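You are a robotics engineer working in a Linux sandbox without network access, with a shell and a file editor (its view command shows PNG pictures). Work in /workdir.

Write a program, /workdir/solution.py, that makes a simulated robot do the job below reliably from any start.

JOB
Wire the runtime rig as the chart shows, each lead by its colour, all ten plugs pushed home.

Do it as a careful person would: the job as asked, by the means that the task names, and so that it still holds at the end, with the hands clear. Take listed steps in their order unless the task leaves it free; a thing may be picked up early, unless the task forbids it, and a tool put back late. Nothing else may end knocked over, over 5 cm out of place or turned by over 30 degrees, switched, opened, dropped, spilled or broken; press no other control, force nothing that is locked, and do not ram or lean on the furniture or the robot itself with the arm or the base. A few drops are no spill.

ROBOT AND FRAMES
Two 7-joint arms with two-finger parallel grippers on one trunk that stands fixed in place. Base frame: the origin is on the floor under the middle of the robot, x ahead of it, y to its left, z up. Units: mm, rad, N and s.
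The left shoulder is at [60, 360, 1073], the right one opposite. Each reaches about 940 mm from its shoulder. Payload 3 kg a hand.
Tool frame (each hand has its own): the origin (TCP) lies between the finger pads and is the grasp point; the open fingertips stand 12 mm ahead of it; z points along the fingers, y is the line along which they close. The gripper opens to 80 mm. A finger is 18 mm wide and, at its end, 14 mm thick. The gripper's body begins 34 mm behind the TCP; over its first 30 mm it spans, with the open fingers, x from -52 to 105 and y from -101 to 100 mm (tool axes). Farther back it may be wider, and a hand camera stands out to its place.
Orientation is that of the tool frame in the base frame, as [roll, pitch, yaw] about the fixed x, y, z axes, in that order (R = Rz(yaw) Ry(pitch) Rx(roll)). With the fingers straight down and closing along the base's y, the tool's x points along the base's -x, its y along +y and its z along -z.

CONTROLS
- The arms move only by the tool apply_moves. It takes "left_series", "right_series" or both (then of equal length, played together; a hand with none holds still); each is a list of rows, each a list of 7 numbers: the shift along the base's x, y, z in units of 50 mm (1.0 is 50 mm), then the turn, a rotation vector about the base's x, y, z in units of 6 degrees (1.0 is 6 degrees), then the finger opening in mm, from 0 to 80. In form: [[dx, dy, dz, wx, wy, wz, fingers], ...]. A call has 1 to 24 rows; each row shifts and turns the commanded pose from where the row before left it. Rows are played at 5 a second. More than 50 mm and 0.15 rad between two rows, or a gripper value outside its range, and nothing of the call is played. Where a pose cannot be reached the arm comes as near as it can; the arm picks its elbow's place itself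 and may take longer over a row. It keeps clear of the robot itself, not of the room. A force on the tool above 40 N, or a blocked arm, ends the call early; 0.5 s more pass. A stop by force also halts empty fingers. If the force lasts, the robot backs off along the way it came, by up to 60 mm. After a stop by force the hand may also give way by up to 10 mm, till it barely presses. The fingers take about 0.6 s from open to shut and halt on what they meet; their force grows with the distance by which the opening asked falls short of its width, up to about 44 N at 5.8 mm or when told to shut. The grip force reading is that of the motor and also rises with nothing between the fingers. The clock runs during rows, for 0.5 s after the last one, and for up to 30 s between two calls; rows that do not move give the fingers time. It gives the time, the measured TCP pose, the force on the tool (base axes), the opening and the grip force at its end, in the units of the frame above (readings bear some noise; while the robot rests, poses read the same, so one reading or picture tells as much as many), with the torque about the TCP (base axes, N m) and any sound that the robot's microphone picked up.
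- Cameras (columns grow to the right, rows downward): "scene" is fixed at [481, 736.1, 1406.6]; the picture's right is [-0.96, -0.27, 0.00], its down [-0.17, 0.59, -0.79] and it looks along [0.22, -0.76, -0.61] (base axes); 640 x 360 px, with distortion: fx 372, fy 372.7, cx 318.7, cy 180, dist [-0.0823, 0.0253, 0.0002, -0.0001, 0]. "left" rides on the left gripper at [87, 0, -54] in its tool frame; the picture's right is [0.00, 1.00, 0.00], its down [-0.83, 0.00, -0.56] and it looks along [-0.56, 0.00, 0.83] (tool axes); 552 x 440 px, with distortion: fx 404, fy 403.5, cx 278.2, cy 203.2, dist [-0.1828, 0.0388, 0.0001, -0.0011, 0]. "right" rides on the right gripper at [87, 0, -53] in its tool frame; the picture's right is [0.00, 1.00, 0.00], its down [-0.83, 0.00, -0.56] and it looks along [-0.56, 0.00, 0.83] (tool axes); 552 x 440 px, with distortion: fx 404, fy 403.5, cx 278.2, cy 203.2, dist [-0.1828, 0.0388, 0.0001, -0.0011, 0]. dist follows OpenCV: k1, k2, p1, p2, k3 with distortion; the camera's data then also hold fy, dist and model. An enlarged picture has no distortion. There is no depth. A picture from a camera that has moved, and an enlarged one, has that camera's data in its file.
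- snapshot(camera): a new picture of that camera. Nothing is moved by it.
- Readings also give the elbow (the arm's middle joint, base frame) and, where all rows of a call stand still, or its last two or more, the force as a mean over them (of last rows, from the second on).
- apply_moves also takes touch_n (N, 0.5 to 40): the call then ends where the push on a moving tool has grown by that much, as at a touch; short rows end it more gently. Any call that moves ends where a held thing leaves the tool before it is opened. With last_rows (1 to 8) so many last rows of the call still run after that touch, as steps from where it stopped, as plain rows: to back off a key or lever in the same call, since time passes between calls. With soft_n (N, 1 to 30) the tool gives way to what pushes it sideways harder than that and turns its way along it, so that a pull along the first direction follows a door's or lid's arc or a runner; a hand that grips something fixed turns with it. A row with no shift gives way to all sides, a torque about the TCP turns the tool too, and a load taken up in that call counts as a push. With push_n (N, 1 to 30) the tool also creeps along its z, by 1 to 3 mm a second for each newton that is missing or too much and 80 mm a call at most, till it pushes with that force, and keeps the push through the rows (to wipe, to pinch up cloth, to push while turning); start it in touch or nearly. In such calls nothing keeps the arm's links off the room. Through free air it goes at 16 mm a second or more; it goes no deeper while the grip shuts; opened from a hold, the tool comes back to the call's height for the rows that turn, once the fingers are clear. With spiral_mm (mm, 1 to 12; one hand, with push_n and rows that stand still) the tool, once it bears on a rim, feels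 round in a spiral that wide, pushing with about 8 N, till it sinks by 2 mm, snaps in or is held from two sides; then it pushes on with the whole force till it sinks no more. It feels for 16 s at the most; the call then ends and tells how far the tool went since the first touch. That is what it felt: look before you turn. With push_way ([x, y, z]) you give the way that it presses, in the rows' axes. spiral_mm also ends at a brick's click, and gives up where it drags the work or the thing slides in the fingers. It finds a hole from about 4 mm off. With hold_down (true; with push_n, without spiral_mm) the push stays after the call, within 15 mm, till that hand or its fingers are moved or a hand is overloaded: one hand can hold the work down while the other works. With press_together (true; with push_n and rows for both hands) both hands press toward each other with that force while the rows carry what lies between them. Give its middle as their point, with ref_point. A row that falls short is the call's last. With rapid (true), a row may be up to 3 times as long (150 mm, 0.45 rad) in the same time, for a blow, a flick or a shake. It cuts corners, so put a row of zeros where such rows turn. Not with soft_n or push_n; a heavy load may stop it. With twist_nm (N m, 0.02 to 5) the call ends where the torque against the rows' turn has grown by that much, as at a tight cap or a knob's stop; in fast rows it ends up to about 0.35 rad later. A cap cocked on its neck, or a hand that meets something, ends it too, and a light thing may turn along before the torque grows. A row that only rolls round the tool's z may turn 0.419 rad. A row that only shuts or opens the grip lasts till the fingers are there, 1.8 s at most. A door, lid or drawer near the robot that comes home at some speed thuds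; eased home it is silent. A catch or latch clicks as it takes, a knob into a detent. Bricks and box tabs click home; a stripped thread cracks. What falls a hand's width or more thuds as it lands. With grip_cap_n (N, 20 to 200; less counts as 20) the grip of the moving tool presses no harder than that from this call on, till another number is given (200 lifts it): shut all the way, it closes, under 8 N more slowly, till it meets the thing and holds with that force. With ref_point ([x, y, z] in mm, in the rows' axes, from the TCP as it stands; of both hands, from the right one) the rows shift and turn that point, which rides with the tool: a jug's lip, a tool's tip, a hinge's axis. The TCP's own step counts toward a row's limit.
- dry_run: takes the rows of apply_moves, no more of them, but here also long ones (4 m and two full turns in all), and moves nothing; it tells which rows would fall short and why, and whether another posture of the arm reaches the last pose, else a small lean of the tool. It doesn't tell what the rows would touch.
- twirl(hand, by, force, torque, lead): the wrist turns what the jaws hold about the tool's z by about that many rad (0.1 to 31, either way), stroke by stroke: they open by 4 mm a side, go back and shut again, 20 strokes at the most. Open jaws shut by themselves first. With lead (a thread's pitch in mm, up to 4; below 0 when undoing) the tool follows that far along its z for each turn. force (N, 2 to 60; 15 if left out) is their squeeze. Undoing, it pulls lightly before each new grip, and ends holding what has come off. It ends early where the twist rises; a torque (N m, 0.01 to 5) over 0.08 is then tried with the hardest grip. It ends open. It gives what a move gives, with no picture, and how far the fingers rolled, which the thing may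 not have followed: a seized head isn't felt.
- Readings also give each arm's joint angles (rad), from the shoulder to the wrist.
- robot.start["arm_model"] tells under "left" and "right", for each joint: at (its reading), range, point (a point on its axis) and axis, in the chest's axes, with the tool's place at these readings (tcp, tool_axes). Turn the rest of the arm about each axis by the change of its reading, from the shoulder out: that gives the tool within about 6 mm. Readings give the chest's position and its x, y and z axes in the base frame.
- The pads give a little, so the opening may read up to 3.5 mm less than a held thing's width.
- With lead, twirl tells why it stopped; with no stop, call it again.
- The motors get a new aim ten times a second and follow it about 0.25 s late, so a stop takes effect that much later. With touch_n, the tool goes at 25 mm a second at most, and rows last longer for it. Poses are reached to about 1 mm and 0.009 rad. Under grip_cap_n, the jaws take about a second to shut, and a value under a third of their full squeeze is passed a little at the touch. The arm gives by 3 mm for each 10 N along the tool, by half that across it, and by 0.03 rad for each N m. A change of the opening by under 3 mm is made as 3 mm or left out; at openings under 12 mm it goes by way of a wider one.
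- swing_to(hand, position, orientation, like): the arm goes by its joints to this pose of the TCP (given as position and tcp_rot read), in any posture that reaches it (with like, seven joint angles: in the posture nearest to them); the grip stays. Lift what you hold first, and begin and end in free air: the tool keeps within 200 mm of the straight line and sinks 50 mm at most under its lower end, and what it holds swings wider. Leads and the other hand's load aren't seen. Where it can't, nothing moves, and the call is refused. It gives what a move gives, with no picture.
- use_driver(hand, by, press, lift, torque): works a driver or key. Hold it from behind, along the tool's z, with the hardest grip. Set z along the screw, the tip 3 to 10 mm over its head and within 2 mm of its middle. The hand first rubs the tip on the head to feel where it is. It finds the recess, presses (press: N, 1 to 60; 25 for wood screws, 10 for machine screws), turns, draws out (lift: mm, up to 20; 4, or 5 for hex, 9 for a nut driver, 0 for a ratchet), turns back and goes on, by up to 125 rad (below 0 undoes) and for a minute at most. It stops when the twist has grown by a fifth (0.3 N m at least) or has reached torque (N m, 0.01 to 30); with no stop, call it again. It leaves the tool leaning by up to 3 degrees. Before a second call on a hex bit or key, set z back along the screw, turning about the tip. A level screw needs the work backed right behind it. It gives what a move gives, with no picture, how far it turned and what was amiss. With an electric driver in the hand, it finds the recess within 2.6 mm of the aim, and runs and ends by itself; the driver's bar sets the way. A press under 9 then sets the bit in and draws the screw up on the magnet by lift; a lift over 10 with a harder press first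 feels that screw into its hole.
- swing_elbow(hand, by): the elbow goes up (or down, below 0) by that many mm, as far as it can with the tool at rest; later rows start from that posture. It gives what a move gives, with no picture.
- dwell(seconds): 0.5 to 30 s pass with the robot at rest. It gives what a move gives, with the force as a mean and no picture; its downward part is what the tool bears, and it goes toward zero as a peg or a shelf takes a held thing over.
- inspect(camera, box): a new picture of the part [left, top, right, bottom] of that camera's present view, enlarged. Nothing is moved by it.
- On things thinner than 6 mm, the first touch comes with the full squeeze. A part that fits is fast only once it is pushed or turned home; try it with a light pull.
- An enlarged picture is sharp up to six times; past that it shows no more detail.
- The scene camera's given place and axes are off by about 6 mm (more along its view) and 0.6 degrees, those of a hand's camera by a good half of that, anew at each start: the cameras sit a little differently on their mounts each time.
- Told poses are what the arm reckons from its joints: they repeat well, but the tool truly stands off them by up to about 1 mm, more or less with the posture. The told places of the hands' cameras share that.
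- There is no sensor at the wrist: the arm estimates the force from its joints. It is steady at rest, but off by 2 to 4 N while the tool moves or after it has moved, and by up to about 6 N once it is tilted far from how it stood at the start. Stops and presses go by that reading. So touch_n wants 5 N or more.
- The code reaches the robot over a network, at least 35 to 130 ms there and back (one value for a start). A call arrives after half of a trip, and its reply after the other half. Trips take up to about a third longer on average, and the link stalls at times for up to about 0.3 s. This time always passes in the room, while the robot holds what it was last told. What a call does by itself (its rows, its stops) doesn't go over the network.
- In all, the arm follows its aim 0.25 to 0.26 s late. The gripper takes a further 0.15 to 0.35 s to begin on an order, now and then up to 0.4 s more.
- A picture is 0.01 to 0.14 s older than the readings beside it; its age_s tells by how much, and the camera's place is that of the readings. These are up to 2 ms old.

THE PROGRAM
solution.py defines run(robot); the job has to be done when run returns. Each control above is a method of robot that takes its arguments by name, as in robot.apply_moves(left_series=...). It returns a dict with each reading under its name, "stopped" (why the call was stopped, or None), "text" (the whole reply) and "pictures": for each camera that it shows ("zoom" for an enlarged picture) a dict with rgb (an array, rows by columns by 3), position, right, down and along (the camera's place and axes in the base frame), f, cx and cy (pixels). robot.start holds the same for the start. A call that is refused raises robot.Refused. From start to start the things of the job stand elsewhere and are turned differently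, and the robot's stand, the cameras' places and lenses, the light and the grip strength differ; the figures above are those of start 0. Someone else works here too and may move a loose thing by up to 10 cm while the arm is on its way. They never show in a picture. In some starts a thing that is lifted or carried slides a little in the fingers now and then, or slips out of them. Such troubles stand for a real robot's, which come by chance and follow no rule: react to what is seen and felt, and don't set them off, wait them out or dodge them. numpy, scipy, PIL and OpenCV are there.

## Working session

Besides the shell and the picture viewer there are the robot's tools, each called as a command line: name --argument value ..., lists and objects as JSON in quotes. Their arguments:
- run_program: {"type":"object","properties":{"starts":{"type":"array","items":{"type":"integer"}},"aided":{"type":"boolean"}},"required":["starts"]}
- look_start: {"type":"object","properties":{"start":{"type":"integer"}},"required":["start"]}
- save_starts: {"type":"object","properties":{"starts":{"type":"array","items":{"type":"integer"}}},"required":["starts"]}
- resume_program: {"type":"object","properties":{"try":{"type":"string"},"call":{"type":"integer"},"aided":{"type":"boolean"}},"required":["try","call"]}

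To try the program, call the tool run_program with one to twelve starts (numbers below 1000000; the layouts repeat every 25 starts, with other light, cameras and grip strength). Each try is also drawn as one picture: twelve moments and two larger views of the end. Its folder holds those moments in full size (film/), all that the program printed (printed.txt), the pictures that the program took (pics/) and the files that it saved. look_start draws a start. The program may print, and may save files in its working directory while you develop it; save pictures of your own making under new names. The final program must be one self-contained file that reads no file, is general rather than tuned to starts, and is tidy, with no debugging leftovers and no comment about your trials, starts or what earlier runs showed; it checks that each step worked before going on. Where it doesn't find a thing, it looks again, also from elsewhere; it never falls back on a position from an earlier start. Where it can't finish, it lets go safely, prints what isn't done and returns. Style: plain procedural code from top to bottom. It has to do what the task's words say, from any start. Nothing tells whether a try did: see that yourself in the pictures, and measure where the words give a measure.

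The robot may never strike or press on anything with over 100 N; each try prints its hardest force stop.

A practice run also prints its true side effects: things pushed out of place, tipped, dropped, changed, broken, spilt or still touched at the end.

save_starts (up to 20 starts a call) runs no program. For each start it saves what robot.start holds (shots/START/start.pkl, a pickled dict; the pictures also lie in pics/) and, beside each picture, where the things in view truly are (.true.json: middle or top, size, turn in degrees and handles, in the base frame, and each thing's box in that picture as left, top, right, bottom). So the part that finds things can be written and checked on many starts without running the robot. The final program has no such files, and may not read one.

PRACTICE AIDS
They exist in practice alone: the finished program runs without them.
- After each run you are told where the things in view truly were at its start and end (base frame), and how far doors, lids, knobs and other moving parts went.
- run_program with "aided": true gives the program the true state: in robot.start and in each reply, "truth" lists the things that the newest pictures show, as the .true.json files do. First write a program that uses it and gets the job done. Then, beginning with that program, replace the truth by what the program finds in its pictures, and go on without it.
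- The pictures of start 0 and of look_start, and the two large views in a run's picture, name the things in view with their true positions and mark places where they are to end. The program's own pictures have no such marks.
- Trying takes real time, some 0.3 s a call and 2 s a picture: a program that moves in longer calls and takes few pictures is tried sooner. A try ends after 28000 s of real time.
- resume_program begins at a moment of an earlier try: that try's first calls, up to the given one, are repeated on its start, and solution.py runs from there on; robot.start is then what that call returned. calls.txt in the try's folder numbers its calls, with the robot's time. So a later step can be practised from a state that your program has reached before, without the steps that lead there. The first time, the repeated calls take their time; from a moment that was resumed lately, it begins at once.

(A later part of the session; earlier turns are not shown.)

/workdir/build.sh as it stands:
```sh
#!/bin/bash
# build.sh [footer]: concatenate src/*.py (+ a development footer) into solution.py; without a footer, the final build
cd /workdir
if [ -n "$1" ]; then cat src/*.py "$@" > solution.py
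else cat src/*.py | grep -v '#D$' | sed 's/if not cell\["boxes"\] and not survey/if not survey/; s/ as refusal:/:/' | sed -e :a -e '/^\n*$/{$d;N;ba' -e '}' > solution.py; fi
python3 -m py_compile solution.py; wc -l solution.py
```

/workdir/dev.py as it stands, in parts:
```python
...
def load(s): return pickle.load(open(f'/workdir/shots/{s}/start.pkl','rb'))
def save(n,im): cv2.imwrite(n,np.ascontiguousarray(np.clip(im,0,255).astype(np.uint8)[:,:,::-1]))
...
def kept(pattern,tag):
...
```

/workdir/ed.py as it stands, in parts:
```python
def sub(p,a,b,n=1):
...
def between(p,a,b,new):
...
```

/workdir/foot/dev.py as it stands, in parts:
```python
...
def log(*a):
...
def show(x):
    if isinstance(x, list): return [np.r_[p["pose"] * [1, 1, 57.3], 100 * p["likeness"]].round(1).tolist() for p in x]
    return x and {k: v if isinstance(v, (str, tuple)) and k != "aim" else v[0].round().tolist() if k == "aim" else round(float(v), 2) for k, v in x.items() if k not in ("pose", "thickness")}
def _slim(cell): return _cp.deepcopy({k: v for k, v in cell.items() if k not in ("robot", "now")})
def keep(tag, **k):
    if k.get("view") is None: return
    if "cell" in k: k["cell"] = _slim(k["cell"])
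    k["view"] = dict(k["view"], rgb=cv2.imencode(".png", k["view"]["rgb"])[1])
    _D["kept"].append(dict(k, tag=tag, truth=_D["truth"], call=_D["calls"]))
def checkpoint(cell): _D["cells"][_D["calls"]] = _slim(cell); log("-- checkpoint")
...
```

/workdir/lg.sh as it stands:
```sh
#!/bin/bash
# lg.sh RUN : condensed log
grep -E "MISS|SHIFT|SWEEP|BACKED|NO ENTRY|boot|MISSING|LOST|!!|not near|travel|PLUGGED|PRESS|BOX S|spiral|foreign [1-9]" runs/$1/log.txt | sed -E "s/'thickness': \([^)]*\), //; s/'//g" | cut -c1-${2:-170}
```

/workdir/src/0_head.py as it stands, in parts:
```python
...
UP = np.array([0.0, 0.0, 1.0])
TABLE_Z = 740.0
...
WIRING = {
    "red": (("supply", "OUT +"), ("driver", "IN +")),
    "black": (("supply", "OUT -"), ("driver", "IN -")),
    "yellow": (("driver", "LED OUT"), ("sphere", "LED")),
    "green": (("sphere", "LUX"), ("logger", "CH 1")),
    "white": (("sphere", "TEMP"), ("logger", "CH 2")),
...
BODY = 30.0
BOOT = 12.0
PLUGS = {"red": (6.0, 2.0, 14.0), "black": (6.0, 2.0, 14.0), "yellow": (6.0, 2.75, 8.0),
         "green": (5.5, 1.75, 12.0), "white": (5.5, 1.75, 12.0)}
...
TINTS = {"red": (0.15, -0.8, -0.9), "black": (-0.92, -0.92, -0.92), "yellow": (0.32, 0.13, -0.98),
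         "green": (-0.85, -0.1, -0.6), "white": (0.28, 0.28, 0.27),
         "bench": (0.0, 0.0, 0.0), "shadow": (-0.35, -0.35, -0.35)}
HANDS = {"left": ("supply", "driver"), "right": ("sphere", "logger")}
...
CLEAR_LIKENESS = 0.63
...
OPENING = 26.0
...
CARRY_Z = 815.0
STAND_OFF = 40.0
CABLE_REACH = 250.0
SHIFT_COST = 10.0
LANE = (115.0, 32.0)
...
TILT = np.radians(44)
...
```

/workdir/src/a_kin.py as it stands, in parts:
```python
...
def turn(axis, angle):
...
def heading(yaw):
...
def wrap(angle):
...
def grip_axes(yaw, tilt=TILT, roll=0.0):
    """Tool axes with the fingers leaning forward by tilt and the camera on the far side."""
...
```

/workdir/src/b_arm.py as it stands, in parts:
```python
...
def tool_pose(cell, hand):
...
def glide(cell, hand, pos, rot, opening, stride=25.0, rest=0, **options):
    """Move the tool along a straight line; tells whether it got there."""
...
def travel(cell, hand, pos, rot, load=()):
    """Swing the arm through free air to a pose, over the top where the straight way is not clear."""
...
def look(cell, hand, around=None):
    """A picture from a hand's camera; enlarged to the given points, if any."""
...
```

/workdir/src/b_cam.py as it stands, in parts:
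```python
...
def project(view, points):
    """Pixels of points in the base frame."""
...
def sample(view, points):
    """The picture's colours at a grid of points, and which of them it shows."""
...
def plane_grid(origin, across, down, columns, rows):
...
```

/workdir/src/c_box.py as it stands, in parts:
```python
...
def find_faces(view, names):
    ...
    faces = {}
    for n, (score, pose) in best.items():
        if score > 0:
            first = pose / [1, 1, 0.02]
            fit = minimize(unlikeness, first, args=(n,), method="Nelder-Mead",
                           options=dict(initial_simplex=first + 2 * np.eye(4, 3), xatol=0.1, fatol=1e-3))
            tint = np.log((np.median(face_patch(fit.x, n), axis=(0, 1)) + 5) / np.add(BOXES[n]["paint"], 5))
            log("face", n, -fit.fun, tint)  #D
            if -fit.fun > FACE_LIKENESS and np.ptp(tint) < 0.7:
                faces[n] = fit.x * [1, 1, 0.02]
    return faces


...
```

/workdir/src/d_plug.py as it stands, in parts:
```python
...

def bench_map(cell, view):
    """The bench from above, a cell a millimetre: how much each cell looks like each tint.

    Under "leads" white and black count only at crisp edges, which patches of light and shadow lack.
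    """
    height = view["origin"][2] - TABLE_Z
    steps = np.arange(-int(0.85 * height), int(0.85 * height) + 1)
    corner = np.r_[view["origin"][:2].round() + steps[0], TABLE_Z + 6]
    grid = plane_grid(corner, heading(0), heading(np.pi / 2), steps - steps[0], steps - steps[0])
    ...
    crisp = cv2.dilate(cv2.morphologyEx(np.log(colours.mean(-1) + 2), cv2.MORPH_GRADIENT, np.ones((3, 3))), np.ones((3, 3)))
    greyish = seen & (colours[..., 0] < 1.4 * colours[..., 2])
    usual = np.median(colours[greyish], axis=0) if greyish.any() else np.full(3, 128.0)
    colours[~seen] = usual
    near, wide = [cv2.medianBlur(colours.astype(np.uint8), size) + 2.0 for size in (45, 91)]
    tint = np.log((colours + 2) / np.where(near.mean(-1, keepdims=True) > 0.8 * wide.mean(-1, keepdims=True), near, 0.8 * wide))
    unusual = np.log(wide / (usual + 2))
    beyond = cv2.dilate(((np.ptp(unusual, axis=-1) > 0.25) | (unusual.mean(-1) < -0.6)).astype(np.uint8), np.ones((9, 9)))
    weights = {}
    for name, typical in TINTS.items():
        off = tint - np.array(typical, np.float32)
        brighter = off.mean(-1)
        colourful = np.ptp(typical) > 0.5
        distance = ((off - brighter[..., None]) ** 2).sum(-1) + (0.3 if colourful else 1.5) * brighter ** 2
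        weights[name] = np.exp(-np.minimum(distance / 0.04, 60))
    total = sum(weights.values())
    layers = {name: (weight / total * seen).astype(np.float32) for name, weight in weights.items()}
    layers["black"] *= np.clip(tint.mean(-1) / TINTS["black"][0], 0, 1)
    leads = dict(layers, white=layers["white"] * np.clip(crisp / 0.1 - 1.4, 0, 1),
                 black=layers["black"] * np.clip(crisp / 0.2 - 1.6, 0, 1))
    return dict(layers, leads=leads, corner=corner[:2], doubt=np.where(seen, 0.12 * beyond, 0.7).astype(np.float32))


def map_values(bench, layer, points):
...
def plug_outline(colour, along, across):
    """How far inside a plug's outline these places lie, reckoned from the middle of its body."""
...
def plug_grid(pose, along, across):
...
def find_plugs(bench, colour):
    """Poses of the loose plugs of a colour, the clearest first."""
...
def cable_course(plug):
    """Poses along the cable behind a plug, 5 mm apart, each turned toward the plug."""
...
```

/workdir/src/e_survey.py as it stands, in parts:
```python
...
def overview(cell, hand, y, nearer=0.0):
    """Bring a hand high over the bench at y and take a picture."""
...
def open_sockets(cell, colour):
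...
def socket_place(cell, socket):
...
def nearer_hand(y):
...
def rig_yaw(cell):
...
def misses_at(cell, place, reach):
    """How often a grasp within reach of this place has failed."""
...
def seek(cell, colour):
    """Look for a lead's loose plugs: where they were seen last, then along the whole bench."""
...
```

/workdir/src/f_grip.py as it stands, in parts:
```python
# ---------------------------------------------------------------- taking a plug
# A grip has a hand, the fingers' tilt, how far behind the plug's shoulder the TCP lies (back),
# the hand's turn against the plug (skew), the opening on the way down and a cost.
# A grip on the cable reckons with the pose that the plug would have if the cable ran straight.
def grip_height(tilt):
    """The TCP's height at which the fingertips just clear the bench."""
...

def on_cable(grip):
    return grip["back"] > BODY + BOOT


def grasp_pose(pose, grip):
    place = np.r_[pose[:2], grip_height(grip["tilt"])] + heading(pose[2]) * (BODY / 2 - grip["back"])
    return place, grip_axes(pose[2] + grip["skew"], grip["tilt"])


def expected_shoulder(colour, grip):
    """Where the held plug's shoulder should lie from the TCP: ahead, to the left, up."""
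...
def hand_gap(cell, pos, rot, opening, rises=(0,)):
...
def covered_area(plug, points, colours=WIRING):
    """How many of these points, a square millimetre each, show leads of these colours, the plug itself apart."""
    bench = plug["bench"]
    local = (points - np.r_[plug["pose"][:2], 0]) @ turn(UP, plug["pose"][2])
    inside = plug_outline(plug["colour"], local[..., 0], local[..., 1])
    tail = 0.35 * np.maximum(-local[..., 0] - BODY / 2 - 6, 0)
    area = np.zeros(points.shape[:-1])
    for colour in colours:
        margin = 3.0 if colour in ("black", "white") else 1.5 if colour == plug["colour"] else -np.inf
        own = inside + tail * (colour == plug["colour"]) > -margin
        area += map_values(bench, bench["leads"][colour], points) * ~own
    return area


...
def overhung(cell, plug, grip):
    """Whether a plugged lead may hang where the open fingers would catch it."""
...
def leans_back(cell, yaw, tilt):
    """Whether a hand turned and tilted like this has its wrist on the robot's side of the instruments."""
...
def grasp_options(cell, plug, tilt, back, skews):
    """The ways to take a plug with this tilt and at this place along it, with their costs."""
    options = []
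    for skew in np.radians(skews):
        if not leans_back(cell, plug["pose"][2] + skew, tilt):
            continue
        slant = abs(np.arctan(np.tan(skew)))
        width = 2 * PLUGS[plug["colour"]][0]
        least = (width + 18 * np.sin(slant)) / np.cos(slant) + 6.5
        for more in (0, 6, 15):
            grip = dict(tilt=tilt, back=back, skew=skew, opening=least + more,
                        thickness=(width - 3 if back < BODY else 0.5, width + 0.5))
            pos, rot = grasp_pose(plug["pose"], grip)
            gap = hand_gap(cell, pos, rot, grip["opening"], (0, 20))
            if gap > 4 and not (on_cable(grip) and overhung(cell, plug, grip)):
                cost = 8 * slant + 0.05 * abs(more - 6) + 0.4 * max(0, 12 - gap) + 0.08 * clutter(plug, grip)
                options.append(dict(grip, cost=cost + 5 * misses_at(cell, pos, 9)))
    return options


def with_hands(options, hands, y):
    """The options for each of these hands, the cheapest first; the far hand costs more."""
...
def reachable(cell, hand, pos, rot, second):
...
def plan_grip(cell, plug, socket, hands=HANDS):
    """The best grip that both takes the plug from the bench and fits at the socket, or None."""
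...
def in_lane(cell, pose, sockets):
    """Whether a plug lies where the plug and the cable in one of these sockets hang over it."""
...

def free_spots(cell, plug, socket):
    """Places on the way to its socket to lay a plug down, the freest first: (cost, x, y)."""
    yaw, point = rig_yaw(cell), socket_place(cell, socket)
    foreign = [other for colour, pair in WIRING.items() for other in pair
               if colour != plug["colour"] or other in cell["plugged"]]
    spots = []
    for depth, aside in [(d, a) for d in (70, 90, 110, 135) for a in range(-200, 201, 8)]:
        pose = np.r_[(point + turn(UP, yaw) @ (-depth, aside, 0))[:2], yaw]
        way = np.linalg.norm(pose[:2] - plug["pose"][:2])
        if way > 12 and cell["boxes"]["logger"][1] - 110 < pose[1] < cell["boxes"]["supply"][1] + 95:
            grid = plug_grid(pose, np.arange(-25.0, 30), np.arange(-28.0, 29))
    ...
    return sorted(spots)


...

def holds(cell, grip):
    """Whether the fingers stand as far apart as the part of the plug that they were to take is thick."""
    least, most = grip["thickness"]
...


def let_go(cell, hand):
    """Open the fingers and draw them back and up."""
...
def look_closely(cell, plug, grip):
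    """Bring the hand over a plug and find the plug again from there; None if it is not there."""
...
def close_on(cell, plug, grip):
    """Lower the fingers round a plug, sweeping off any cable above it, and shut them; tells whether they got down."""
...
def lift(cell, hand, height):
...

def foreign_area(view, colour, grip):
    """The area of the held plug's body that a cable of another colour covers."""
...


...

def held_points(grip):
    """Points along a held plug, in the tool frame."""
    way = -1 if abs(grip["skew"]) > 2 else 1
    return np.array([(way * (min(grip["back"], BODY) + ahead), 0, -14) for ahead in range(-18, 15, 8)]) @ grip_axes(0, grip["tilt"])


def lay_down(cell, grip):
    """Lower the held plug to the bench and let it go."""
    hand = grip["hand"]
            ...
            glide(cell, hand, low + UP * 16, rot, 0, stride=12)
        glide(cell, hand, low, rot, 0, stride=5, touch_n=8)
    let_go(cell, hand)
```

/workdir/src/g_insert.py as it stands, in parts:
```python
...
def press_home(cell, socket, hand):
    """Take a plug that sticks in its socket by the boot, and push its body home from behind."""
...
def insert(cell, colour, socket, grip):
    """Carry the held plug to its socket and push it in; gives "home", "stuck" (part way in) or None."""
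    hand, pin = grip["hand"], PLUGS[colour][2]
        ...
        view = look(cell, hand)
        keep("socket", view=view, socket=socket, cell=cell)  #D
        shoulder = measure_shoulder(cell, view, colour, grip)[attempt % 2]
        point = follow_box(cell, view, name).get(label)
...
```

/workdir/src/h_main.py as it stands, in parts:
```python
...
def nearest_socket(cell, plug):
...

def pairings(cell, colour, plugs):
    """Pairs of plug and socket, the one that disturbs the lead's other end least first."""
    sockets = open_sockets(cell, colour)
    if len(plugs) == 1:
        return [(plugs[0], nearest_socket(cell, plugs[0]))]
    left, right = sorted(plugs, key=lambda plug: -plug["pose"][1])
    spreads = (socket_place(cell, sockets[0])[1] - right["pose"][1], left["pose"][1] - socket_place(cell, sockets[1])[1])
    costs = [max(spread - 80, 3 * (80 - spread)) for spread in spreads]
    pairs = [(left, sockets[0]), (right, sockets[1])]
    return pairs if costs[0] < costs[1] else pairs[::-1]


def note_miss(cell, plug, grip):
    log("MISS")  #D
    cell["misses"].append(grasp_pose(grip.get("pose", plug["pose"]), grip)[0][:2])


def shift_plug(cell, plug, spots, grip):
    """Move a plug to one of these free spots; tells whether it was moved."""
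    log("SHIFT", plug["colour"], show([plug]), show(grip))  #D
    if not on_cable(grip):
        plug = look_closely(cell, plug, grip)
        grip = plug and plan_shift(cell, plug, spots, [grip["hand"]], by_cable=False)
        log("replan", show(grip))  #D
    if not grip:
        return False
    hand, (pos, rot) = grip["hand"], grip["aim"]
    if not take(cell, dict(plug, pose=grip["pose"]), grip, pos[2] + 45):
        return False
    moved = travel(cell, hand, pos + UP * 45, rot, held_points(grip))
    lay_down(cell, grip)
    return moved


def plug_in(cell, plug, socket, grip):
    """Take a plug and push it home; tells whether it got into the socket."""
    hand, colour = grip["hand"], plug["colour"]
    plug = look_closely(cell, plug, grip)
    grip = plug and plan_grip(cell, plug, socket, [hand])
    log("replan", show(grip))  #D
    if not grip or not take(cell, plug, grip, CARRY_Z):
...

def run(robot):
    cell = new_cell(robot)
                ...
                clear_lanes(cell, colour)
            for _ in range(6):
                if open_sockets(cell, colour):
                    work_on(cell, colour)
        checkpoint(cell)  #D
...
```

View /workdir/tmp/a.png

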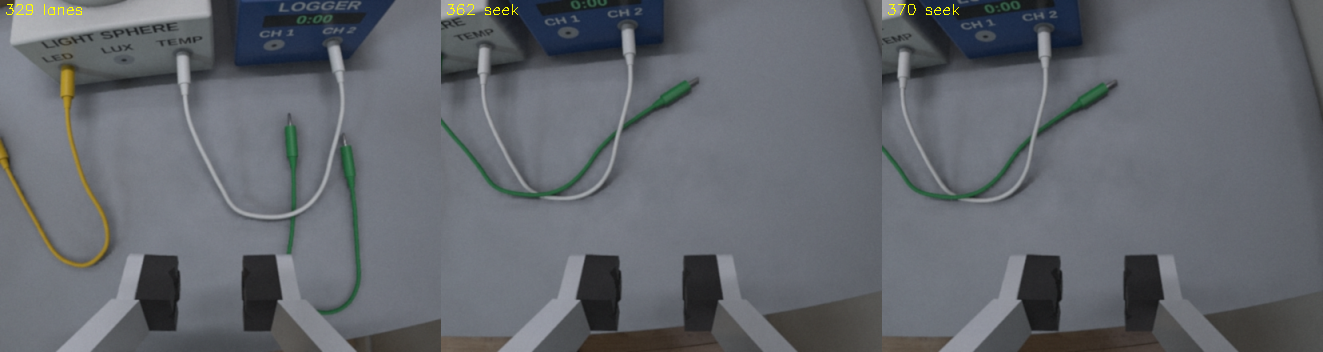

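```bash
cd /workdir && cp -r src tmp/src_015 && cat ed.py && python3 - <<'EOF'
from ed import *
sub('src/c_box.py','np.ptp(tint) < 0.7','np.ptp(tint) < 0.95')
# tints as a shared helper
sub('src/d_plug.py','''def bench_map(cell, view):''','''def tint_shares(tint):
    """How much each pixel looks like each of the tints."""
    weights = {}
    for name, typical in TINTS.items():
        off = tint - np.array(typical, np.float32)
        brighter = off.mean(-1)
        colourful = np.ptp(typical) > 0.5
        distance = ((off - brighter[..., None]) ** 2).sum(-1) + (0.3 if colourful else 1.5) * brighter ** 2
        weights[name] = np.exp(-np.minimum(distance / 0.04, 60))
    total = sum(weights.values())
    return {name: weight / total for name, weight in weights.items()}


def bench_map(cell, view):''')
s=open('src/d_plug.py').read()
a=s.index('    weights = {}',s.index('def bench_map')); b=s.index('    layers["black"] *=')
s=s[:a]+'    layers = {name: (share * seen).astype(np.float32) for name, share in tint_shares(tint).items()}\n'+s[b:]
open('src/d_plug.py','w').write(s)

f='src/f_grip.py'
sub(f,'''# A grip has a hand, the fingers' tilt, how far behind the plug's shoulder the TCP lies (back),
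# the hand's turn against the plug (skew), the opening on the way down and a cost.''','''# A grip has a hand, the plug's pose, the fingers' tilt, how far behind the plug's shoulder the TCP lies
# (back), the hand's turn against the plug (skew), the opening on the way down and a cost.''')
sub(f,'''def on_cable(grip):
    return grip["back"] > BODY + BOOT
''','''def half_turn(grip):
    """Pi for a grip with the hand the other way round, so that the pin points at its back; else 0."""
    return np.pi * (abs(grip["skew"]) > 2)
''')
sub(f,'''    inside = plug_outline(plug["colour"], local[..., 0], local[..., 1])
    tail =''','''    _, pin_radius, pin = PLUGS[plug["colour"]]
    inside = np.maximum(plug_outline(plug["colour"], local[..., 0], local[..., 1]),
                        np.minimum(pin_radius - abs(local[..., 1]), BODY / 2 + pin - abs(local[..., 0])))
    tail =''')
sub(f,'grip = dict(tilt=tilt, back=back, skew=skew, opening=least + more,','grip = dict(pose=plug["pose"], tilt=tilt, back=back, skew=skew, opening=least + more,')
sub(f,'not (on_cable(grip) and overhung(cell, plug, grip))','not (back > BODY + BOOT and overhung(cell, plug, grip))')
s=open(f).read()
a=s.index('def free_spots'); b=s.index('def holds')
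s=s[:a]+'''def depth_of(cell, place):
    """How far a place lies in front of the nearest instrument."""
    pose = min(cell["boxes"].values(), key=lambda box: abs(box[1] - place[1]))
    return (pose[:2] - place[:2]) @ heading(pose[2])[:2]


def rest_cost(cell, plug, pose):
    """How ill a place suits a plug that is to be taken from there again."""
    foreign = [socket for colour, pair in WIRING.items() for socket in pair
               if colour != plug["colour"] or socket in cell["plugged"]]
    grid = plug_grid(pose, np.arange(-25.0, 30), np.arange(-28.0, 29))
    area = covered_area(plug, grid).sum() + 0.2 * map_values(plug["bench"], plug["bench"]["doubt"], grid).sum()
    return 0.01 * area + 2 * sum(in_lane(cell, pose + (0, off, 0), foreign) for off in (-6, 0, 6))


def cable_allows(cell, colour, pos, spare=0.0):
    """Whether a lead reaches from its plugged end, if any, to pos with some length to spare."""
    anchors = [socket_place(cell, socket) - heading(rig_yaw(cell)) * (BODY + BOOT)
               for socket in WIRING[colour] if socket in cell["plugged"]]
    return all(np.linalg.norm(pos - anchor) + spare < CABLE_REACH for anchor in anchors)


def free_spots(cell, plug, socket):
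    """Places on the way to its socket to lay a plug down, the freest first: (cost, x, y)."""
    yaw, point = rig_yaw(cell), socket_place(cell, socket)
    spots = []
    for depth, aside in [(d, a) for d in (70, 90, 110, 135) for a in range(-200, 201, 8)]:
        place = point + turn(UP, yaw) @ (-depth, aside, 0)
        way = np.linalg.norm(place[:2] - plug["pose"][:2])
        if way > 12 and cable_allows(cell, plug["colour"], place, 20) \\
                and cell["boxes"]["logger"][1] - 110 < place[1] < cell["boxes"]["supply"][1] + 95:
            cost = rest_cost(cell, plug, np.r_[place[:2], yaw]) + 0.008 * abs(aside) + 0.025 * way + (depth > LANE[0])
            spots.append((cost, *place[:2]))
    return sorted(spots)


def plan_shift(cell, plug, spots, hands=HANDS):
    """A grip that only takes a plug to a free spot and turns it toward the instruments, or None."""
    skews = [skew + flip for skew in (0, 20, -20, 40, -40) for flip in (0, 180)]
    options = [dict(grip, cost=grip["cost"] + 0.08 * abs(back - 15) + 0.5 * half_turn(grip))
               for back in (15, 4, 26, 36) for tilt in np.radians((44, 22, 0))
               for grip in grasp_options(cell, plug, tilt, back, skews)]
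    aims = sorted((cost + 5 * abs(off), x, y, rig_yaw(cell) + off) for cost, x, y in spots
                  for off in np.radians((0, 30, -30, 60, -60, 90, -90)))[:400]
    best, tested = None, set()
    for grip in with_hands(options, hands, plug["pose"][1]):
        hand, key = grip["hand"], (grip["hand"], grip["tilt"], grip["skew"])
        if key in tested or not aims or (best is not None and grip["cost"] + aims[0][0] > best["cost"]):
            continue
        tested.add(key)
        if not reachable(cell, hand, *grasp_pose(plug["pose"], grip), UP * 60):
            continue
        for cost, *aim in [aim for aim in aims if leans_back(cell, aim[3] + half_turn(grip), grip["tilt"])][:20]:
            if best is not None and grip["cost"] + cost >= best["cost"]:
                break
            pos, rot = grasp_pose(np.array(aim), dict(grip, skew=half_turn(grip)))
            if hand_gap(cell, pos, rot, OPENING, (0, 20)) > 6 and reachable(cell, hand, pos, rot, UP * 60):
                best = dict(grip, cost=grip["cost"] + cost, aim=(pos, rot), spots=spots)
    return best


def tug_options(cell, plug):
    """Grips on the cable behind a plug, each with a pull that draws the plug along the cable's course."""
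    course, options = cable_course(plug), []
    others = set(cell["plugged"].values()) - {plug["colour"]}
    for count in range(4, len(course) + 1, 3):
        place, back = course[count - 1], BODY + BOOT + 5 * count
        straight = dict(plug, pose=place + heading(place[2]) * (back - BODY / 2))
        grips = [grip for tilt in np.radians((44, 22, 0))
                 for grip in grasp_options(cell, straight, tilt, back, (0, 20, -20, 40, -40, 180, 160, 200))]
        grips = sorted(grips, key=lambda grip: grip["cost"] + 3 * grip["tilt"])[:12]
        for yaw, length in [(place[2] + bend, length) for bend in (0, 0.5, -0.5) for length in (45, 70, 100)]:
            path = course[:count] + [np.r_[place[:2], yaw] - heading(yaw) * step for step in range(5, length, 5)]
            end, pull = path[(length - 30) // 5], -heading(yaw) * length
            depth, askew = depth_of(cell, end), abs(wrap(end[2] - rig_yaw(cell)))
            swept = covered_area(plug, plug_grid(np.r_[place[:2], yaw], np.arange(-length - 15.0, 0), np.arange(-16.0, 17)), others)
            cost = 2 + 0.02 * (back + length) + 0.15 * max(0, 80 - depth, depth - 170) + 4 * max(0, askew - 0.5) \\
                + rest_cost(cell, plug, end) + 0.02 * swept.sum()
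            if cable_allows(cell, plug["colour"], np.r_[place[:2], TABLE_Z] + pull, 5 * count):
                options += [dict(grip, pull=pull, cost=grip["cost"] + 3 * grip["tilt"] + cost) for grip in grips]
    return options


def rake_options(cell, plug):
    """Places between a plug that lies crosswise and the instruments, from which shut fingers can rake it out."""
    options = []
    for back, tilt, turned in [(b, t, y) for b in (36, 26, 15, 50) for t in np.radians((44, 32)) for y in (0, 0.3, -0.3)]:
        yaw = rig_yaw(cell) + turned
        crosswise = abs(np.sin(plug["pose"][2] - yaw))
        if crosswise > 0.6 and depth_of(cell, plug["pose"]) < 110:
            place = plug["pose"] + heading(plug["pose"][2]) * (BODY / 2 - back)
            pose = np.r_[(place + heading(yaw) * (15 + 14 * np.sqrt(1 - crosswise ** 2)) / crosswise)[:2], yaw]
            grip = dict(pose=pose, tilt=tilt, back=BODY / 2, skew=0.0, opening=0.0, thickness=(-1, 1), pull=-heading(yaw) * 65)
            pos, rot = grasp_pose(pose, grip)
            area = covered_area(plug, plug_grid(pose, np.arange(-8.0, 13), np.arange(-16.0, 17))).sum()
            if hand_gap(cell, pos, rot, 0, (0, 20, 40)) > 3:
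                cost = 7 + 0.08 * (area + abs(back - 30)) + 3 * (abs(turned) + TILT - tilt) + 5 * misses_at(cell, pos, 9)
                options.append(dict(grip, cost=cost))
    return options


def plan_drag(cell, plug):
    """A grip that tugs or rakes a plug along the bench to a better place, or None."""
    refused = set()
    for grip in with_hands(tug_options(cell, plug) + rake_options(cell, plug), HANDS, plug["pose"][1]):
        key = (grip["hand"], grip["tilt"], round(grip["pose"][2] + grip["skew"], 1))
        pos, rot = grasp_pose(grip["pose"], grip)
        if key not in refused and hand_gap(cell, pos + grip["pull"], rot, 20, (0, 20)) > 4:
            if reachable(cell, grip["hand"], pos, rot, grip["pull"] + UP * 50):
                return grip
            refused.add(key)
    return None


'''+s[b:]
a=s.index('def foreign_area'); b=s.index('def held_points')
s=s[:a]+'''def held_axes(rot, grip):
    """A held plug's axes: along its pin, to its left and up."""
    return rot @ grip_axes(0, grip["tilt"]).T @ turn(UP, half_turn(grip))


def snagged(view, colour, grip):
    """Whether another lead's cable lies across the held plug's body or pin."""
    pos, rot = view["tool"]
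    frame, step = held_axes(rot, grip), 0.5
    shoulder = pos + frame @ (expected_shoulder(colour, grip) + UP * 2)
    along, across = np.arange(4 - BODY, PLUGS[colour][2], step), np.arange(-4.5, 4.6, step)
    patch, seen = sample(view, plane_grid(shoulder, frame[:, 0], frame[:, 1], along, across))
    pixels = view["rgb"][::4, ::4].reshape(-1, 3) + 2.0
    tint = np.log((patch + 2) / np.median(pixels[np.ptp(np.log(pixels), axis=1) < 0.45], axis=0))
    hue = cv2.GaussianBlur(tint - tint.mean(-1, keepdims=True), (0, 0), 1.0)
    gaps = {name: np.linalg.norm(hue - np.subtract(TINTS[name], np.mean(TINTS[name])).round(1), axis=-1) for name in WIRING}
    foreign = seen & (along < -4) & (np.min(list(gaps.values()), axis=0) < gaps[colour] - 0.2)
    area = step ** 2 * cv2.morphologyEx(foreign.astype(np.uint8), cv2.MORPH_OPEN, np.ones((4, 4))).sum()
    shares, spans = tint_shares(tint), []
    for other in set(WIRING) - {colour}:
        mask = cv2.morphologyEx((seen & (along > -6) & (shares[other] > 0.5)).astype(np.uint8), cv2.MORPH_OPEN, np.ones((3, 3)))
        spans += list(cv2.connectedComponentsWithStats(mask)[2][1:, cv2.CC_STAT_HEIGHT])
    log("foreign", area, spans)  #D
    return area > 10 or len(across) in spans


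def covered_length(plug, grip):
    """How far a gripped plug has to be drawn back to come out from under the cables that cross it."""
    place = np.r_[grasp_pose(plug["pose"], grip)[0][:2], plug["pose"][2] + grip["skew"] - half_turn(grip)]
    along = np.arange(8.0, grip["back"] + PLUGS[plug["colour"]][2] + 6)
    areas = covered_area(plug, plug_grid(place, along, np.arange(-9.0, 10))).sum(axis=0)
    return float(np.sum(np.cumsum(areas) > 10))


def draw_back(cell, grip, length):
    """Slide the held plug backward along the bench."""
    pos, rot = cell["aim"][grip["hand"]]
    goal = pos - held_axes(rot, grip)[:, 0] * (length + 6) + UP
    if length > 0 and hand_gap(cell, goal, rot, 20) > 3:
        log("DRAW", length)  #D
        glide(cell, grip["hand"], goal, rot, 0, stride=5, touch_n=10)


def take(cell, plug, grip, height):
    """Grip a plug and raise it; where that fails or snags a cable, leave it lying."""
    hand = grip["hand"]
    if not close_on(cell, plug, grip) or not holds(cell, grip):
        let_go(cell, hand)
        return False
    draw_back(cell, grip, covered_length(plug, grip))
    lifted = lift(cell, hand, height) and holds(cell, grip)
    keep("lifted", view=look(cell, hand), colour=plug["colour"], grip=grip)  #D
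    if lifted and not snagged(look(cell, hand), plug["colour"], grip):
        return True
    lay_down(cell, grip, 20 * lifted)
    return False


'''+s[b:]
open(f,'w').write(s)
sub(f,'''    way = -1 if abs(grip["skew"]) > 2 else 1
    return np.array([(way * (min(grip["back"], BODY) + ahead), 0, -14) for ahead in range(-18, 15, 8)]) @ grip_axes(0, grip["tilt"])''',
'''    return np.array([(grip["back"] + ahead, 0, -14) for ahead in range(-18, 15, 8)]) @ held_axes(np.eye(3), grip).T''')
sub(f,'''def lay_down(cell, grip):
    """Lower the held plug to the bench and let it go."""''','''def lay_down(cell, grip, retreat=0):
    """Lower the held plug to the bench, draw it back by retreat and let it go."""''')
sub(f,'''        glide(cell, hand, low, rot, 0, stride=5, touch_n=8)
''','''        glide(cell, hand, low, rot, 0, stride=5, touch_n=8)
        draw_back(cell, grip, retreat)
''')

f='src/g_insert.py'
sub(f,'''gives "home", "stuck" (part way in) or None."""''','''gives "home", "stuck" (part way), "snagged" or None."""''')
sub(f,'''        keep("socket", view=view, socket=socket, cell=cell)  #D
''','''        keep("socket", view=view, socket=socket, cell=cell, grip=grip, colour=colour)  #D
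        if snagged(view, colour, grip):
            log("SNAGGED")  #D
            return "snagged"
''')

f='src/h_main.py'
s=open(f).read()
a=s.index('def pairings'); b=s.index('def run(')
s=s[:a]+'''def pairings(cell, colour, plugs):
    """Which plug goes to which socket, with a cost for how much that disturbs the lead's other end if done first."""
    sockets = open_sockets(cell, colour)
    if len(plugs) == 1:
        return [(0.0, plugs[0], nearest_socket(cell, plugs[0]))]
    ahead = sum(heading(plug["pose"][2]) for plug in plugs) + 0.5 * heading(rig_yaw(cell))
    across = np.array([-ahead[1], ahead[0]]) / np.linalg.norm(ahead)
    left, right = sorted(plugs, key=lambda plug: -plug["pose"][:2] @ across)
    spreads = ((socket_place(cell, sockets[0])[:2] - right["pose"][:2]) @ across,
               (left["pose"][:2] - socket_place(cell, sockets[1])[:2]) @ across)
    costs = [max(spread - 80, 3 * (80 - spread)) for spread in spreads]
    first, second = [(left, sockets[0]), (right, sockets[1])][::1 if costs[0] < costs[1] else -1]
    return [(0.0, *first), (min(1 + abs(costs[0] - costs[1]) / 30, 12), *second)]


def note_miss(cell, grip):
    log("MISS")  #D
    cell["misses"].append(grasp_pose(grip["pose"], grip)[0][:2])


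def plan_move(cell, plug, socket):
    """The cheapest grip that brings a plug to a better place, or None."""
    shift = plan_shift(cell, plug, free_spots(cell, plug, socket))
    drag = plan_drag(cell, plug) if shift is None or shift["cost"] > 5 else None
    return min(filter(None, (shift, drag)), key=lambda grip: grip["cost"], default=None)


def drag_plug(cell, plug, grip):
    """Tug or rake a plug along the bench."""
    hand = grip["hand"]
    log("DRAG", plug["colour"], show([plug]), show(grip))  #D
    if close_on(cell, dict(plug, pose=grip["pose"]), grip) and holds(cell, grip):
        pos, rot = cell["aim"][hand]
        glide(cell, hand, pos + grip["pull"] + UP * (0.5 + 0.2 * grip["opening"]), rot, 0, stride=5, touch_n=10)
        log("dragged", tool_pose(cell, hand)[0] - pos, bool(cell["now"]["stopped"]))  #D
        keep("dragged", view=look(cell, hand))  #D
    let_go(cell, hand)
    note_miss(cell, grip)


def shift_plug(cell, plug, grip):
    """Carry a plug to a free spot."""
    log("SHIFT", plug["colour"], show([plug]), show(grip))  #D
    hand, plug = grip["hand"], look_closely(cell, plug, grip)
    closer = plug and plan_shift(cell, plug, grip["spots"], [hand])
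    log("replan", show(closer))  #D
    if not closer or not take(cell, plug, closer, closer["aim"][0][2] + 45):
        note_miss(cell, closer or grip)
        return
    pos, rot = closer["aim"]
    if not travel(cell, hand, pos + UP * 45, rot, held_points(closer)):
        note_miss(cell, closer)
    lay_down(cell, closer)


def plug_in(cell, plug, socket, grip):
    """Take a plug and push it home."""
    hand, colour, plug = grip["hand"], plug["colour"], look_closely(cell, plug, grip)
    closer = plug and plan_grip(cell, plug, socket, [hand])
    log("replan", show(closer))  #D
    if not closer or not take(cell, plug, closer, CARRY_Z):
        note_miss(cell, closer or grip)
        return
    raised = cell["aim"][hand]
    outcome = insert(cell, colour, socket, closer)
    if outcome == "snagged":
        travel(cell, hand, *raised, held_points(closer))
    if outcome in (None, "snagged"):
        lay_down(cell, closer, 20 if outcome else 0)
        note_miss(cell, closer)
        return
    let_go(cell, hand)
    log("left", cell["now"][hand + "_force"])  #D
    cell["plugged"][socket] = colour
    if outcome == "stuck":
        press_home(cell, socket, hand)
    log("PLUGGED", colour, socket, cell["now"]["time"])  #D


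def move_plug(cell, plug, grip):
    if "pull" in grip:
        drag_plug(cell, plug, grip)
    else:
        shift_plug(cell, plug, grip)


def clear_lanes(cell, colour):
    """Move other leads' plugs away from where this lead will hang over them."""
    sockets = open_sockets(cell, colour)
    y = np.mean([socket_place(cell, socket)[1] for socket in sockets])
    for _ in range(3):
        view = overview(cell, nearer_hand(y), y, nearer=40)
        if view is None:
            return
        bench = bench_map(cell, view)
        keep("lanes", view=view, colour=colour, cell=cell)  #D
        others = [other for other in WIRING if other != colour and open_sockets(cell, other) and bench[other].sum() > 200]
        plugs = [dict(plug, bench=bench) for other in others for plug in find_plugs(bench, other)[:2]
                 if plug["likeness"] > CLEAR_LIKENESS and in_lane(cell, plug["pose"], sockets)]
        plug = min(plugs, key=lambda found: misses_at(cell, found["pose"], 16), default=None)
        grip = plug and plan_move(cell, plug, nearest_socket(cell, plug))
        if grip is None:
            return
        move_plug(cell, plug, grip)


def work_on(cell, colour):
    """Do the next thing that a lead needs: plug one end in, or first lay it out for that. Tells whether there was any."""
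    checkpoint(cell)  #D
    plugs = seek(cell, colour)
    least, choice = np.inf, None
    for cost, plug, socket in pairings(cell, colour, plugs) if plugs else ():
        grip = plan_grip(cell, plug, socket) if cost < least else None
        log("plan", colour, socket, round(cost, 1), show([plug]), show(grip))  #D
        if grip and cost + grip["cost"] < least:
            least, choice = cost + grip["cost"], (plug, socket, grip)
        grip = plan_move(cell, plug, socket) if cost + SHIFT_COST < least else None
        if grip and cost + SHIFT_COST + grip["cost"] < least:
            least, choice = cost + SHIFT_COST + grip["cost"], (plug, None, grip)
    if choice is None:
        return False
    plug, socket, grip = choice
    cell["last_seen"][colour] = np.mean([other["pose"][1] for other in plugs if other is not plug] or [plug["pose"][1]])
    if socket is None:
        move_plug(cell, plug, grip)
    else:
        plug_in(cell, plug, socket, grip)
    return True


'''+s[b:]
open(f,'w').write(s)
sub(f,'''            for _ in range(6):
                if open_sockets(cell, colour):
                    work_on(cell, colour)''','''            for _ in range(8):
                if not open_sockets(cell, colour) or not work_on(cell, colour):
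                    break''')
sub('src/0_head.py','CABLE_REACH = 250.0','CABLE_REACH = 275.0')
sub('foot/dev.py','''return x and {k: v if isinstance(v, (str, tuple)) and k != "aim" else v[0].round().tolist() if k == "aim" else round(float(v), 2) for k, v in x.items() if k not in ("pose", "thickness")}''','''return x and {k: v if isinstance(v, (str, tuple)) and k != "aim" else v[0].round().tolist() if k == "aim" else v[:2].round().tolist() if k == "pull" else round(float(v), 2) for k, v in x.items() if k not in ("pose", "thickness", "spots")}''')
sub('foot/dev.py','''    if "cell" in k: k["cell"] = _slim(k["cell"])''','''    if "cell" in k: k["cell"] = _slim(k["cell"])
    if "grip" in k: k["grip"] = {a: b for a, b in k["grip"].items() if a != "spots"}''')
EOF
sed -i 's/MISS|SHIFT/MISS|DRAG|DRAW|SNAG|SHIFT/; s/|foreign \[1-9\]/|foreign [1-9]|foreign.*19/' lg.sh; ./build.sh foot/dev.py; grep -n on_cable src/*.py
```

```text
def sub(p,a,b,n=1):
    s=open(p).read(); assert a in s,(p,a); open(p,'w').write(s.replace(a,b,n))
def between(p,a,b,new):
    s=open(p).read(); i=s.index(a); j=s.index(b,i+1) if b else len(s); open(p,'w').write(s[:i]+new+s[j:])
1574 solution.py
```

```bash
cd /workdir && cat > t18.py <<'EOF'
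import sys; from dev import *
import dev
L=[]; dev.log=lambda *a: L.append(a)
ims=[]; n=0; D=[]
for f in sorted(glob.glob(f'/workdir/runs/{sys.argv[1]}/kept.pkl')):
    K=pickle.load(open(f,'rb')); grip=None; close=None
    for k in K:
        if k['tag']=='close': close=k
        if k['tag'] not in ('lifted','socket'): continue
        if k['tag']=='lifted': grip,col=k['grip'],k['colour']
        if grip['back']>42: continue
        v=dict(k['view'],rgb=cv2.imdecode(k['view']['rgb'],1)); n+=1
        s=snagged(v,col,grip); cl=0
        if k['tag']=='lifted' and len(sys.argv)>2:
            cv=dict(close['view'],rgb=cv2.imdecode(close['view']['rgb'],1)); b=bench_map(close['cell'],cv)
            p=min(find_plugs(b,col),key=lambda p:np.linalg.norm(p['pose'][:2]-cv['tool'][0][:2])); cl=covered_length(dict(p,bench=b),grip)
        sp=max(list(L[-1][2])+[0])
        if s or sp>=13 or cl:
            im=cv2.resize(v['rgb'][110:400,130:430],None,fx=.55,fy=.55,interpolation=cv2.INTER_AREA)
            cv2.putText(im,f"{f.split('/')[-2][1:]} {k['call']}",(2,12),0,.4,(0,255,255),1); cv2.putText(im,f"{'SNAG ' if s else ''}a{L[-1][1]:.0f} s{sp} d{cl:.0f}",(2,26),0,.45,(255,0,255),1); ims.append(im)
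print(n,len(ims))
while len(ims)%8: ims.append(ims[0]*0)
save('/workdir/tmp/a.png',np.vstack([np.hstack(ims[i:i+8]) for i in range(0,len(ims),8)]))
EOF
time python3 t18.py '01[45]_*' d
```

```text
196 17
real	1m45.889s
user	1m43.628s
sys	0m2.269s
```

View /workdir/tmp/a.png

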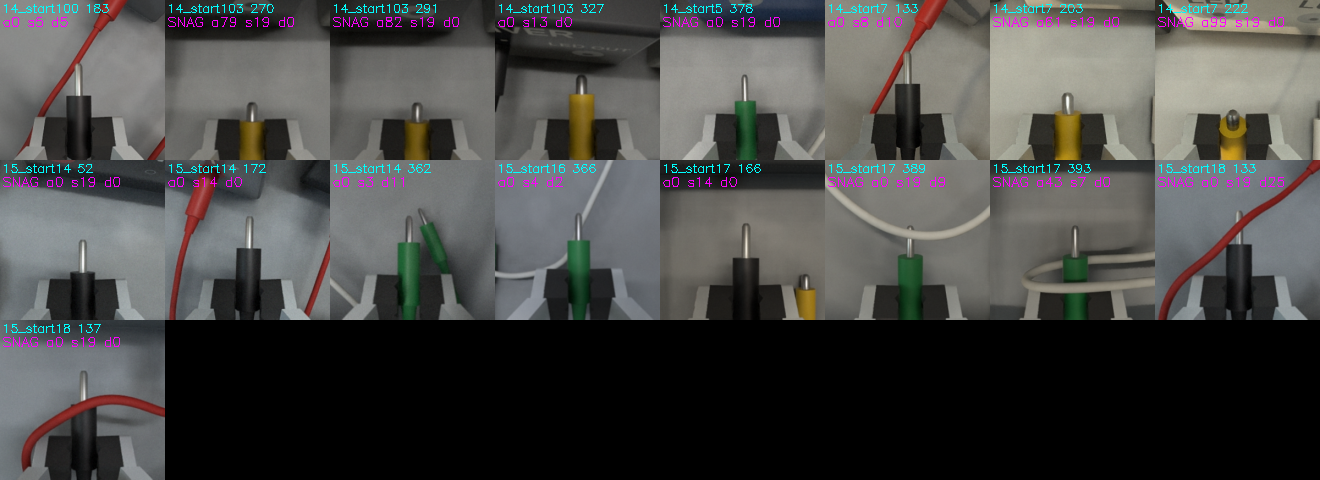

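```bash
cd /workdir && python3 - <<'EOF'
from ed import *
sub('src/f_grip.py','''    pixels = view["rgb"][::4, ::4].reshape(-1, 3) + 2.0
    tint = np.log((patch + 2) / np.median(pixels[np.ptp(np.log(pixels), axis=1) < 0.45], axis=0))
''','''    around = sample(view, plane_grid(shoulder, frame[:, 0], frame[:, 1], np.arange(0.0, 20), np.arange(-22.0, 23)))[0]
    tint = np.log((patch + 2) / (np.median(around, axis=(0, 1)) + 2))
''')
EOF
python3 t18.py '01[345]_*'; cp tmp/a.png tmp/b.png
cat > t12.py <<'EOF'
import sys; from dev import *
import dev; dev.log=lambda *a: None
ims=[]
for a in sys.argv[1:]:
    run,call=a.split(':')
    for k in kept(run,'seek'):
        if k['call']!=int(call): continue
        cell=k['cell']; cell['misses']=[]; v=k['view']; b=bench_map(cell,v); t=time.time(); im=v['rgb'].copy()
        plugs=[dict(p,bench=b) for p in find_plugs(b,k['colour'])[:len(open_sockets(cell,k['colour']))]]
        P=lambda p: tuple(project(v,np.r_[p[:2],746]).astype(int))
        for c,p,s in (pairings(cell,k['colour'],plugs) if plugs else ()):
            g=plan_grip(cell,p,s); sh=plan_shift(cell,p,free_spots(cell,p,s)); d=plan_drag(cell,p)
            f=lambda g: g and {x:(np.round(y,2).tolist() if not isinstance(y,str) else y) for x,y in g.items() if x in('tilt','back','skew','cost','hand','pull')}
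            print(a,s,round(c,1),p['pose']*[1,1,57.3],'\n  grip',f(g),'\n  shift',f(sh),'\n  drag',f(d),round(time.time()-t,1))
            for q in cable_course(p): cv2.circle(im,P(q),1,(255,0,255),-1)
            if d: q=grasp_pose(d['pose'],d)[0]; cv2.arrowedLine(im,P(q),P(q+d['pull']),(0,255,255),2)
            if sh: cv2.arrowedLine(im,P(grasp_pose(sh['pose'],sh)[0]),P(sh['aim'][0]),(255,128,0),1)
        ims.append(cv2.resize(im,None,fx=.75,fy=.75,interpolation=cv2.INTER_AREA))
while len(ims)%3: ims.append(ims[0]*0)
save('/workdir/tmp/a.png',np.vstack([np.hstack(ims[i:i+3]) for i in range(0,len(ims),3)]))
EOF
python3 t12.py 015_start7:131 015_start7:210 015_start7:266 015_start18:362 014_start7:281 015_start7:163
```

```text
015_start7:131 ('supply', 'OUT -') 0.0 [741.36 237.05  21.29] 
  grip None 
  shift None 
  drag {'tilt': 0.77, 'back': 62.0, 'skew': 0.0, 'cost': 6.49, 'pull': [-41.93, -16.34, -0.0], 'hand': 'left'} 7.0
015_start7:210 ('driver', 'LED OUT') 0.0 [695.29  34.49 -82.83] 
  grip None 
  shift {'tilt': 0.77, 'back': 36, 'skew': 0.7, 'cost': 11.05, 'hand': 'left'} 
  drag {'tilt': 0.77, 'back': 15.0, 'skew': 0.0, 'pull': [-65.0, 0.19, -0.0], 'cost': 7.33, 'hand': 'left'} 7.1
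015_start7:210 ('sphere', 'LED') 12 [636.84  31.32 -83.65] 
  grip {'tilt': 0.77, 'back': 23, 'skew': 0.0, 'cost': 1.07, 'hand': 'right'} 
  shift {'tilt': 0.0, 'back': 15, 'skew': 0.0, 'cost': 1.67, 'hand': 'left'} 
  drag {'tilt': 0.0, 'back': 62.0, 'skew': 3.14, 'cost': 7.15, 'pull': [-37.1, 59.36, -0.0], 'hand': 'left'} 13.2
015_start7:266 ('driver', 'LED OUT') 0.0 [750.41  43.08 -86.8 ] 
  grip None 
  shift None 
  drag None 6.3
015_start18:362 ('logger', 'CH 1') 0.0 [ 733.46 -449.97  -61.41] 
  grip None 
  shift None 
  drag {'tilt': 0.77, 'back': 15.0, 'skew': 0.0, 'pull': [-62.15, -19.02, -0.0], 'cost': 9.11, 'hand': 'right'} 6.2
014_start7:281 ('driver', 'LED OUT') 0.0 [742.11  83.32 -62.08] 
  grip None 
  shift None 
  drag {'tilt': 0.0, 'back': 137.0, 'skew': 0.0, 'cost': 12.19, 'pull': [-36.53, -93.09, -0.0], 'hand': 'left'} 8.2
015_start7:163 ('supply', 'OUT -') 0.0 [688.47 207.22 -71.44] 
  grip {'tilt': 0.77, 'back': 26, 'skew': 0.35, 'cost': 4.02, 'hand': 'left'} 
  shift {'tilt': 0.77, 'back': 26, 'skew': 0.35, 'cost': 5.73, 'hand': 'left'} 
  drag {'tilt': 0.77, 'back': 15.0, 'skew': 0.0, 'pull': [-65.0, 0.19, -0.0], 'cost': 7.33, 'hand': 'left'} 8.3Traceback (most recent call last):
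  File "/workdir/t18.py", line 11, in <module>
    if grip['back']>42: continue
       ~~~~^^^^^^^^
TypeError: 'NoneType' object is not subscriptable
```

View /workdir/tmp/a.png

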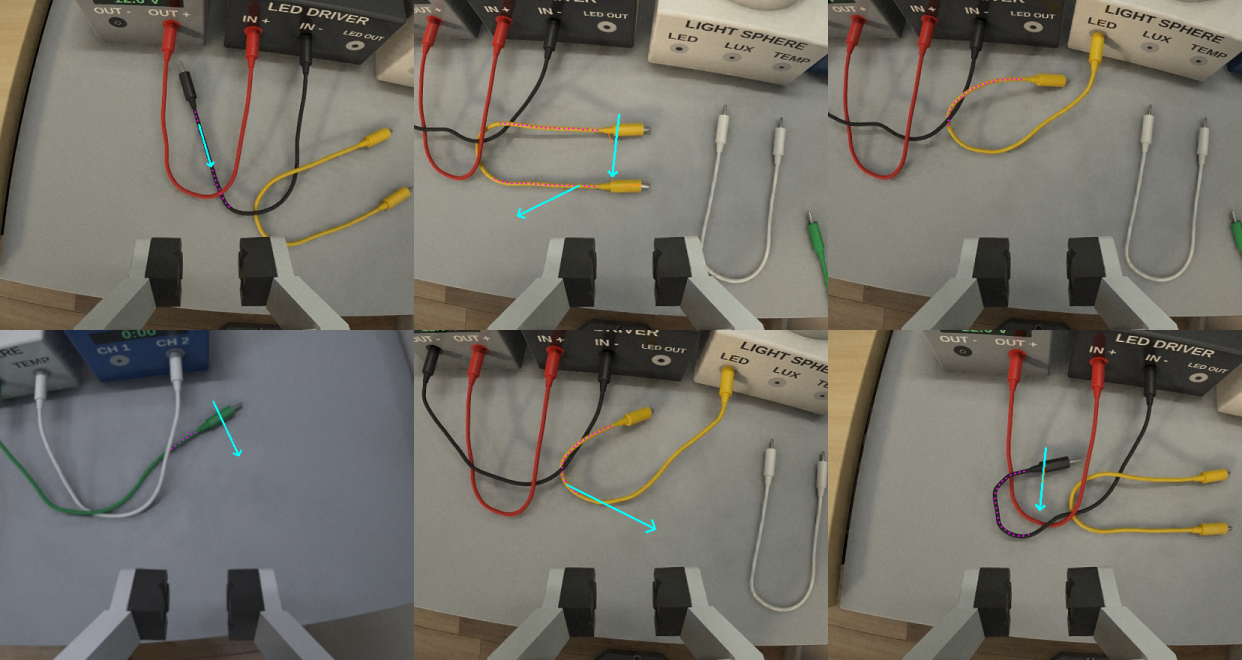

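```bash
cd /workdir && python3 - <<'EOF'
from ed import *
f='src/f_grip.py'
sub(f,'''    place = np.r_[pose[:2], grip_height(grip["tilt"])] + heading(pose[2]) * (BODY / 2 - grip["back"])''',
'''    place = np.r_[pose[:2], grip_height(grip["tilt"]) + grip.get("rise", 0)] + heading(pose[2]) * (BODY / 2 - grip["back"])''')
between(f,'def rake_options','def plan_drag','''def rake_options(cell, plug):
    """Places behind a plug that lies crosswise near an instrument, from which shut fingers can rake it out."""
    options = []
    for yaw, tilt in [(rig_yaw(cell) + turned, tilt) for turned in (0, 0.3, -0.3) for tilt in np.radians((44, 32))]:
        crosswise = abs(np.sin(plug["pose"][2] - yaw))
        if crosswise < 0.6 or depth_of(cell, plug["pose"]) > 110:
            continue
        for back, rise, ahead in ((36, 0, 12), (26, 0, 15), (15, 0, 15), (50, 0, 10), (26, 6, 7), (15, 6, 7), (22, 8, 2)):
            place = plug["pose"] + heading(plug["pose"][2]) * (BODY / 2 - back)
            pose = np.r_[(place + heading(yaw) * (ahead + 14 * np.sqrt(1 - crosswise ** 2)) / crosswise)[:2], yaw]
            grip = dict(pose=pose, tilt=tilt, back=BODY / 2, skew=0.0, rise=rise, opening=0.0, thickness=(-1, 1))
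            pos, rot = grasp_pose(pose, grip)
            if hand_gap(cell, pos, rot, 0, (0, 20, 40)) > 2.5:
                area = covered_area(plug, plug_grid(pose, np.arange(-8.0, 13), np.arange(-16.0, 17))).sum()
                cost = 7 + 0.08 * (area + abs(back - 30)) + 0.3 * rise + 3 * (abs(yaw - rig_yaw(cell)) + TILT - tilt)
                options.append(dict(grip, pull=-heading(yaw) * 65, cost=cost + 5 * misses_at(cell, pos, 5)))
    return options


''')
sub('t18.py',"if grip['back']>42","if grip is None or grip['back']>42")
sub('t12.py',"'pull')","'pull','rise')")
EOF
python3 t12.py 015_start7:266 014_start7:281; python3 t18.py '01[45]_*'
```

```text
015_start7:266 ('driver', 'LED OUT') 0.0 [750.41  43.08 -86.8 ] 
  grip None 
  shift None 
  drag None 8.2
014_start7:281 ('driver', 'LED OUT') 0.0 [742.11  83.32 -62.08] 
  grip None 
  shift None 
  drag {'tilt': 0.77, 'back': 15.0, 'skew': 0.0, 'rise': 6, 'pull': [-65.0, 0.32, -0.0], 'cost': 10.01, 'hand': 'left'} 10.2
196 8
```

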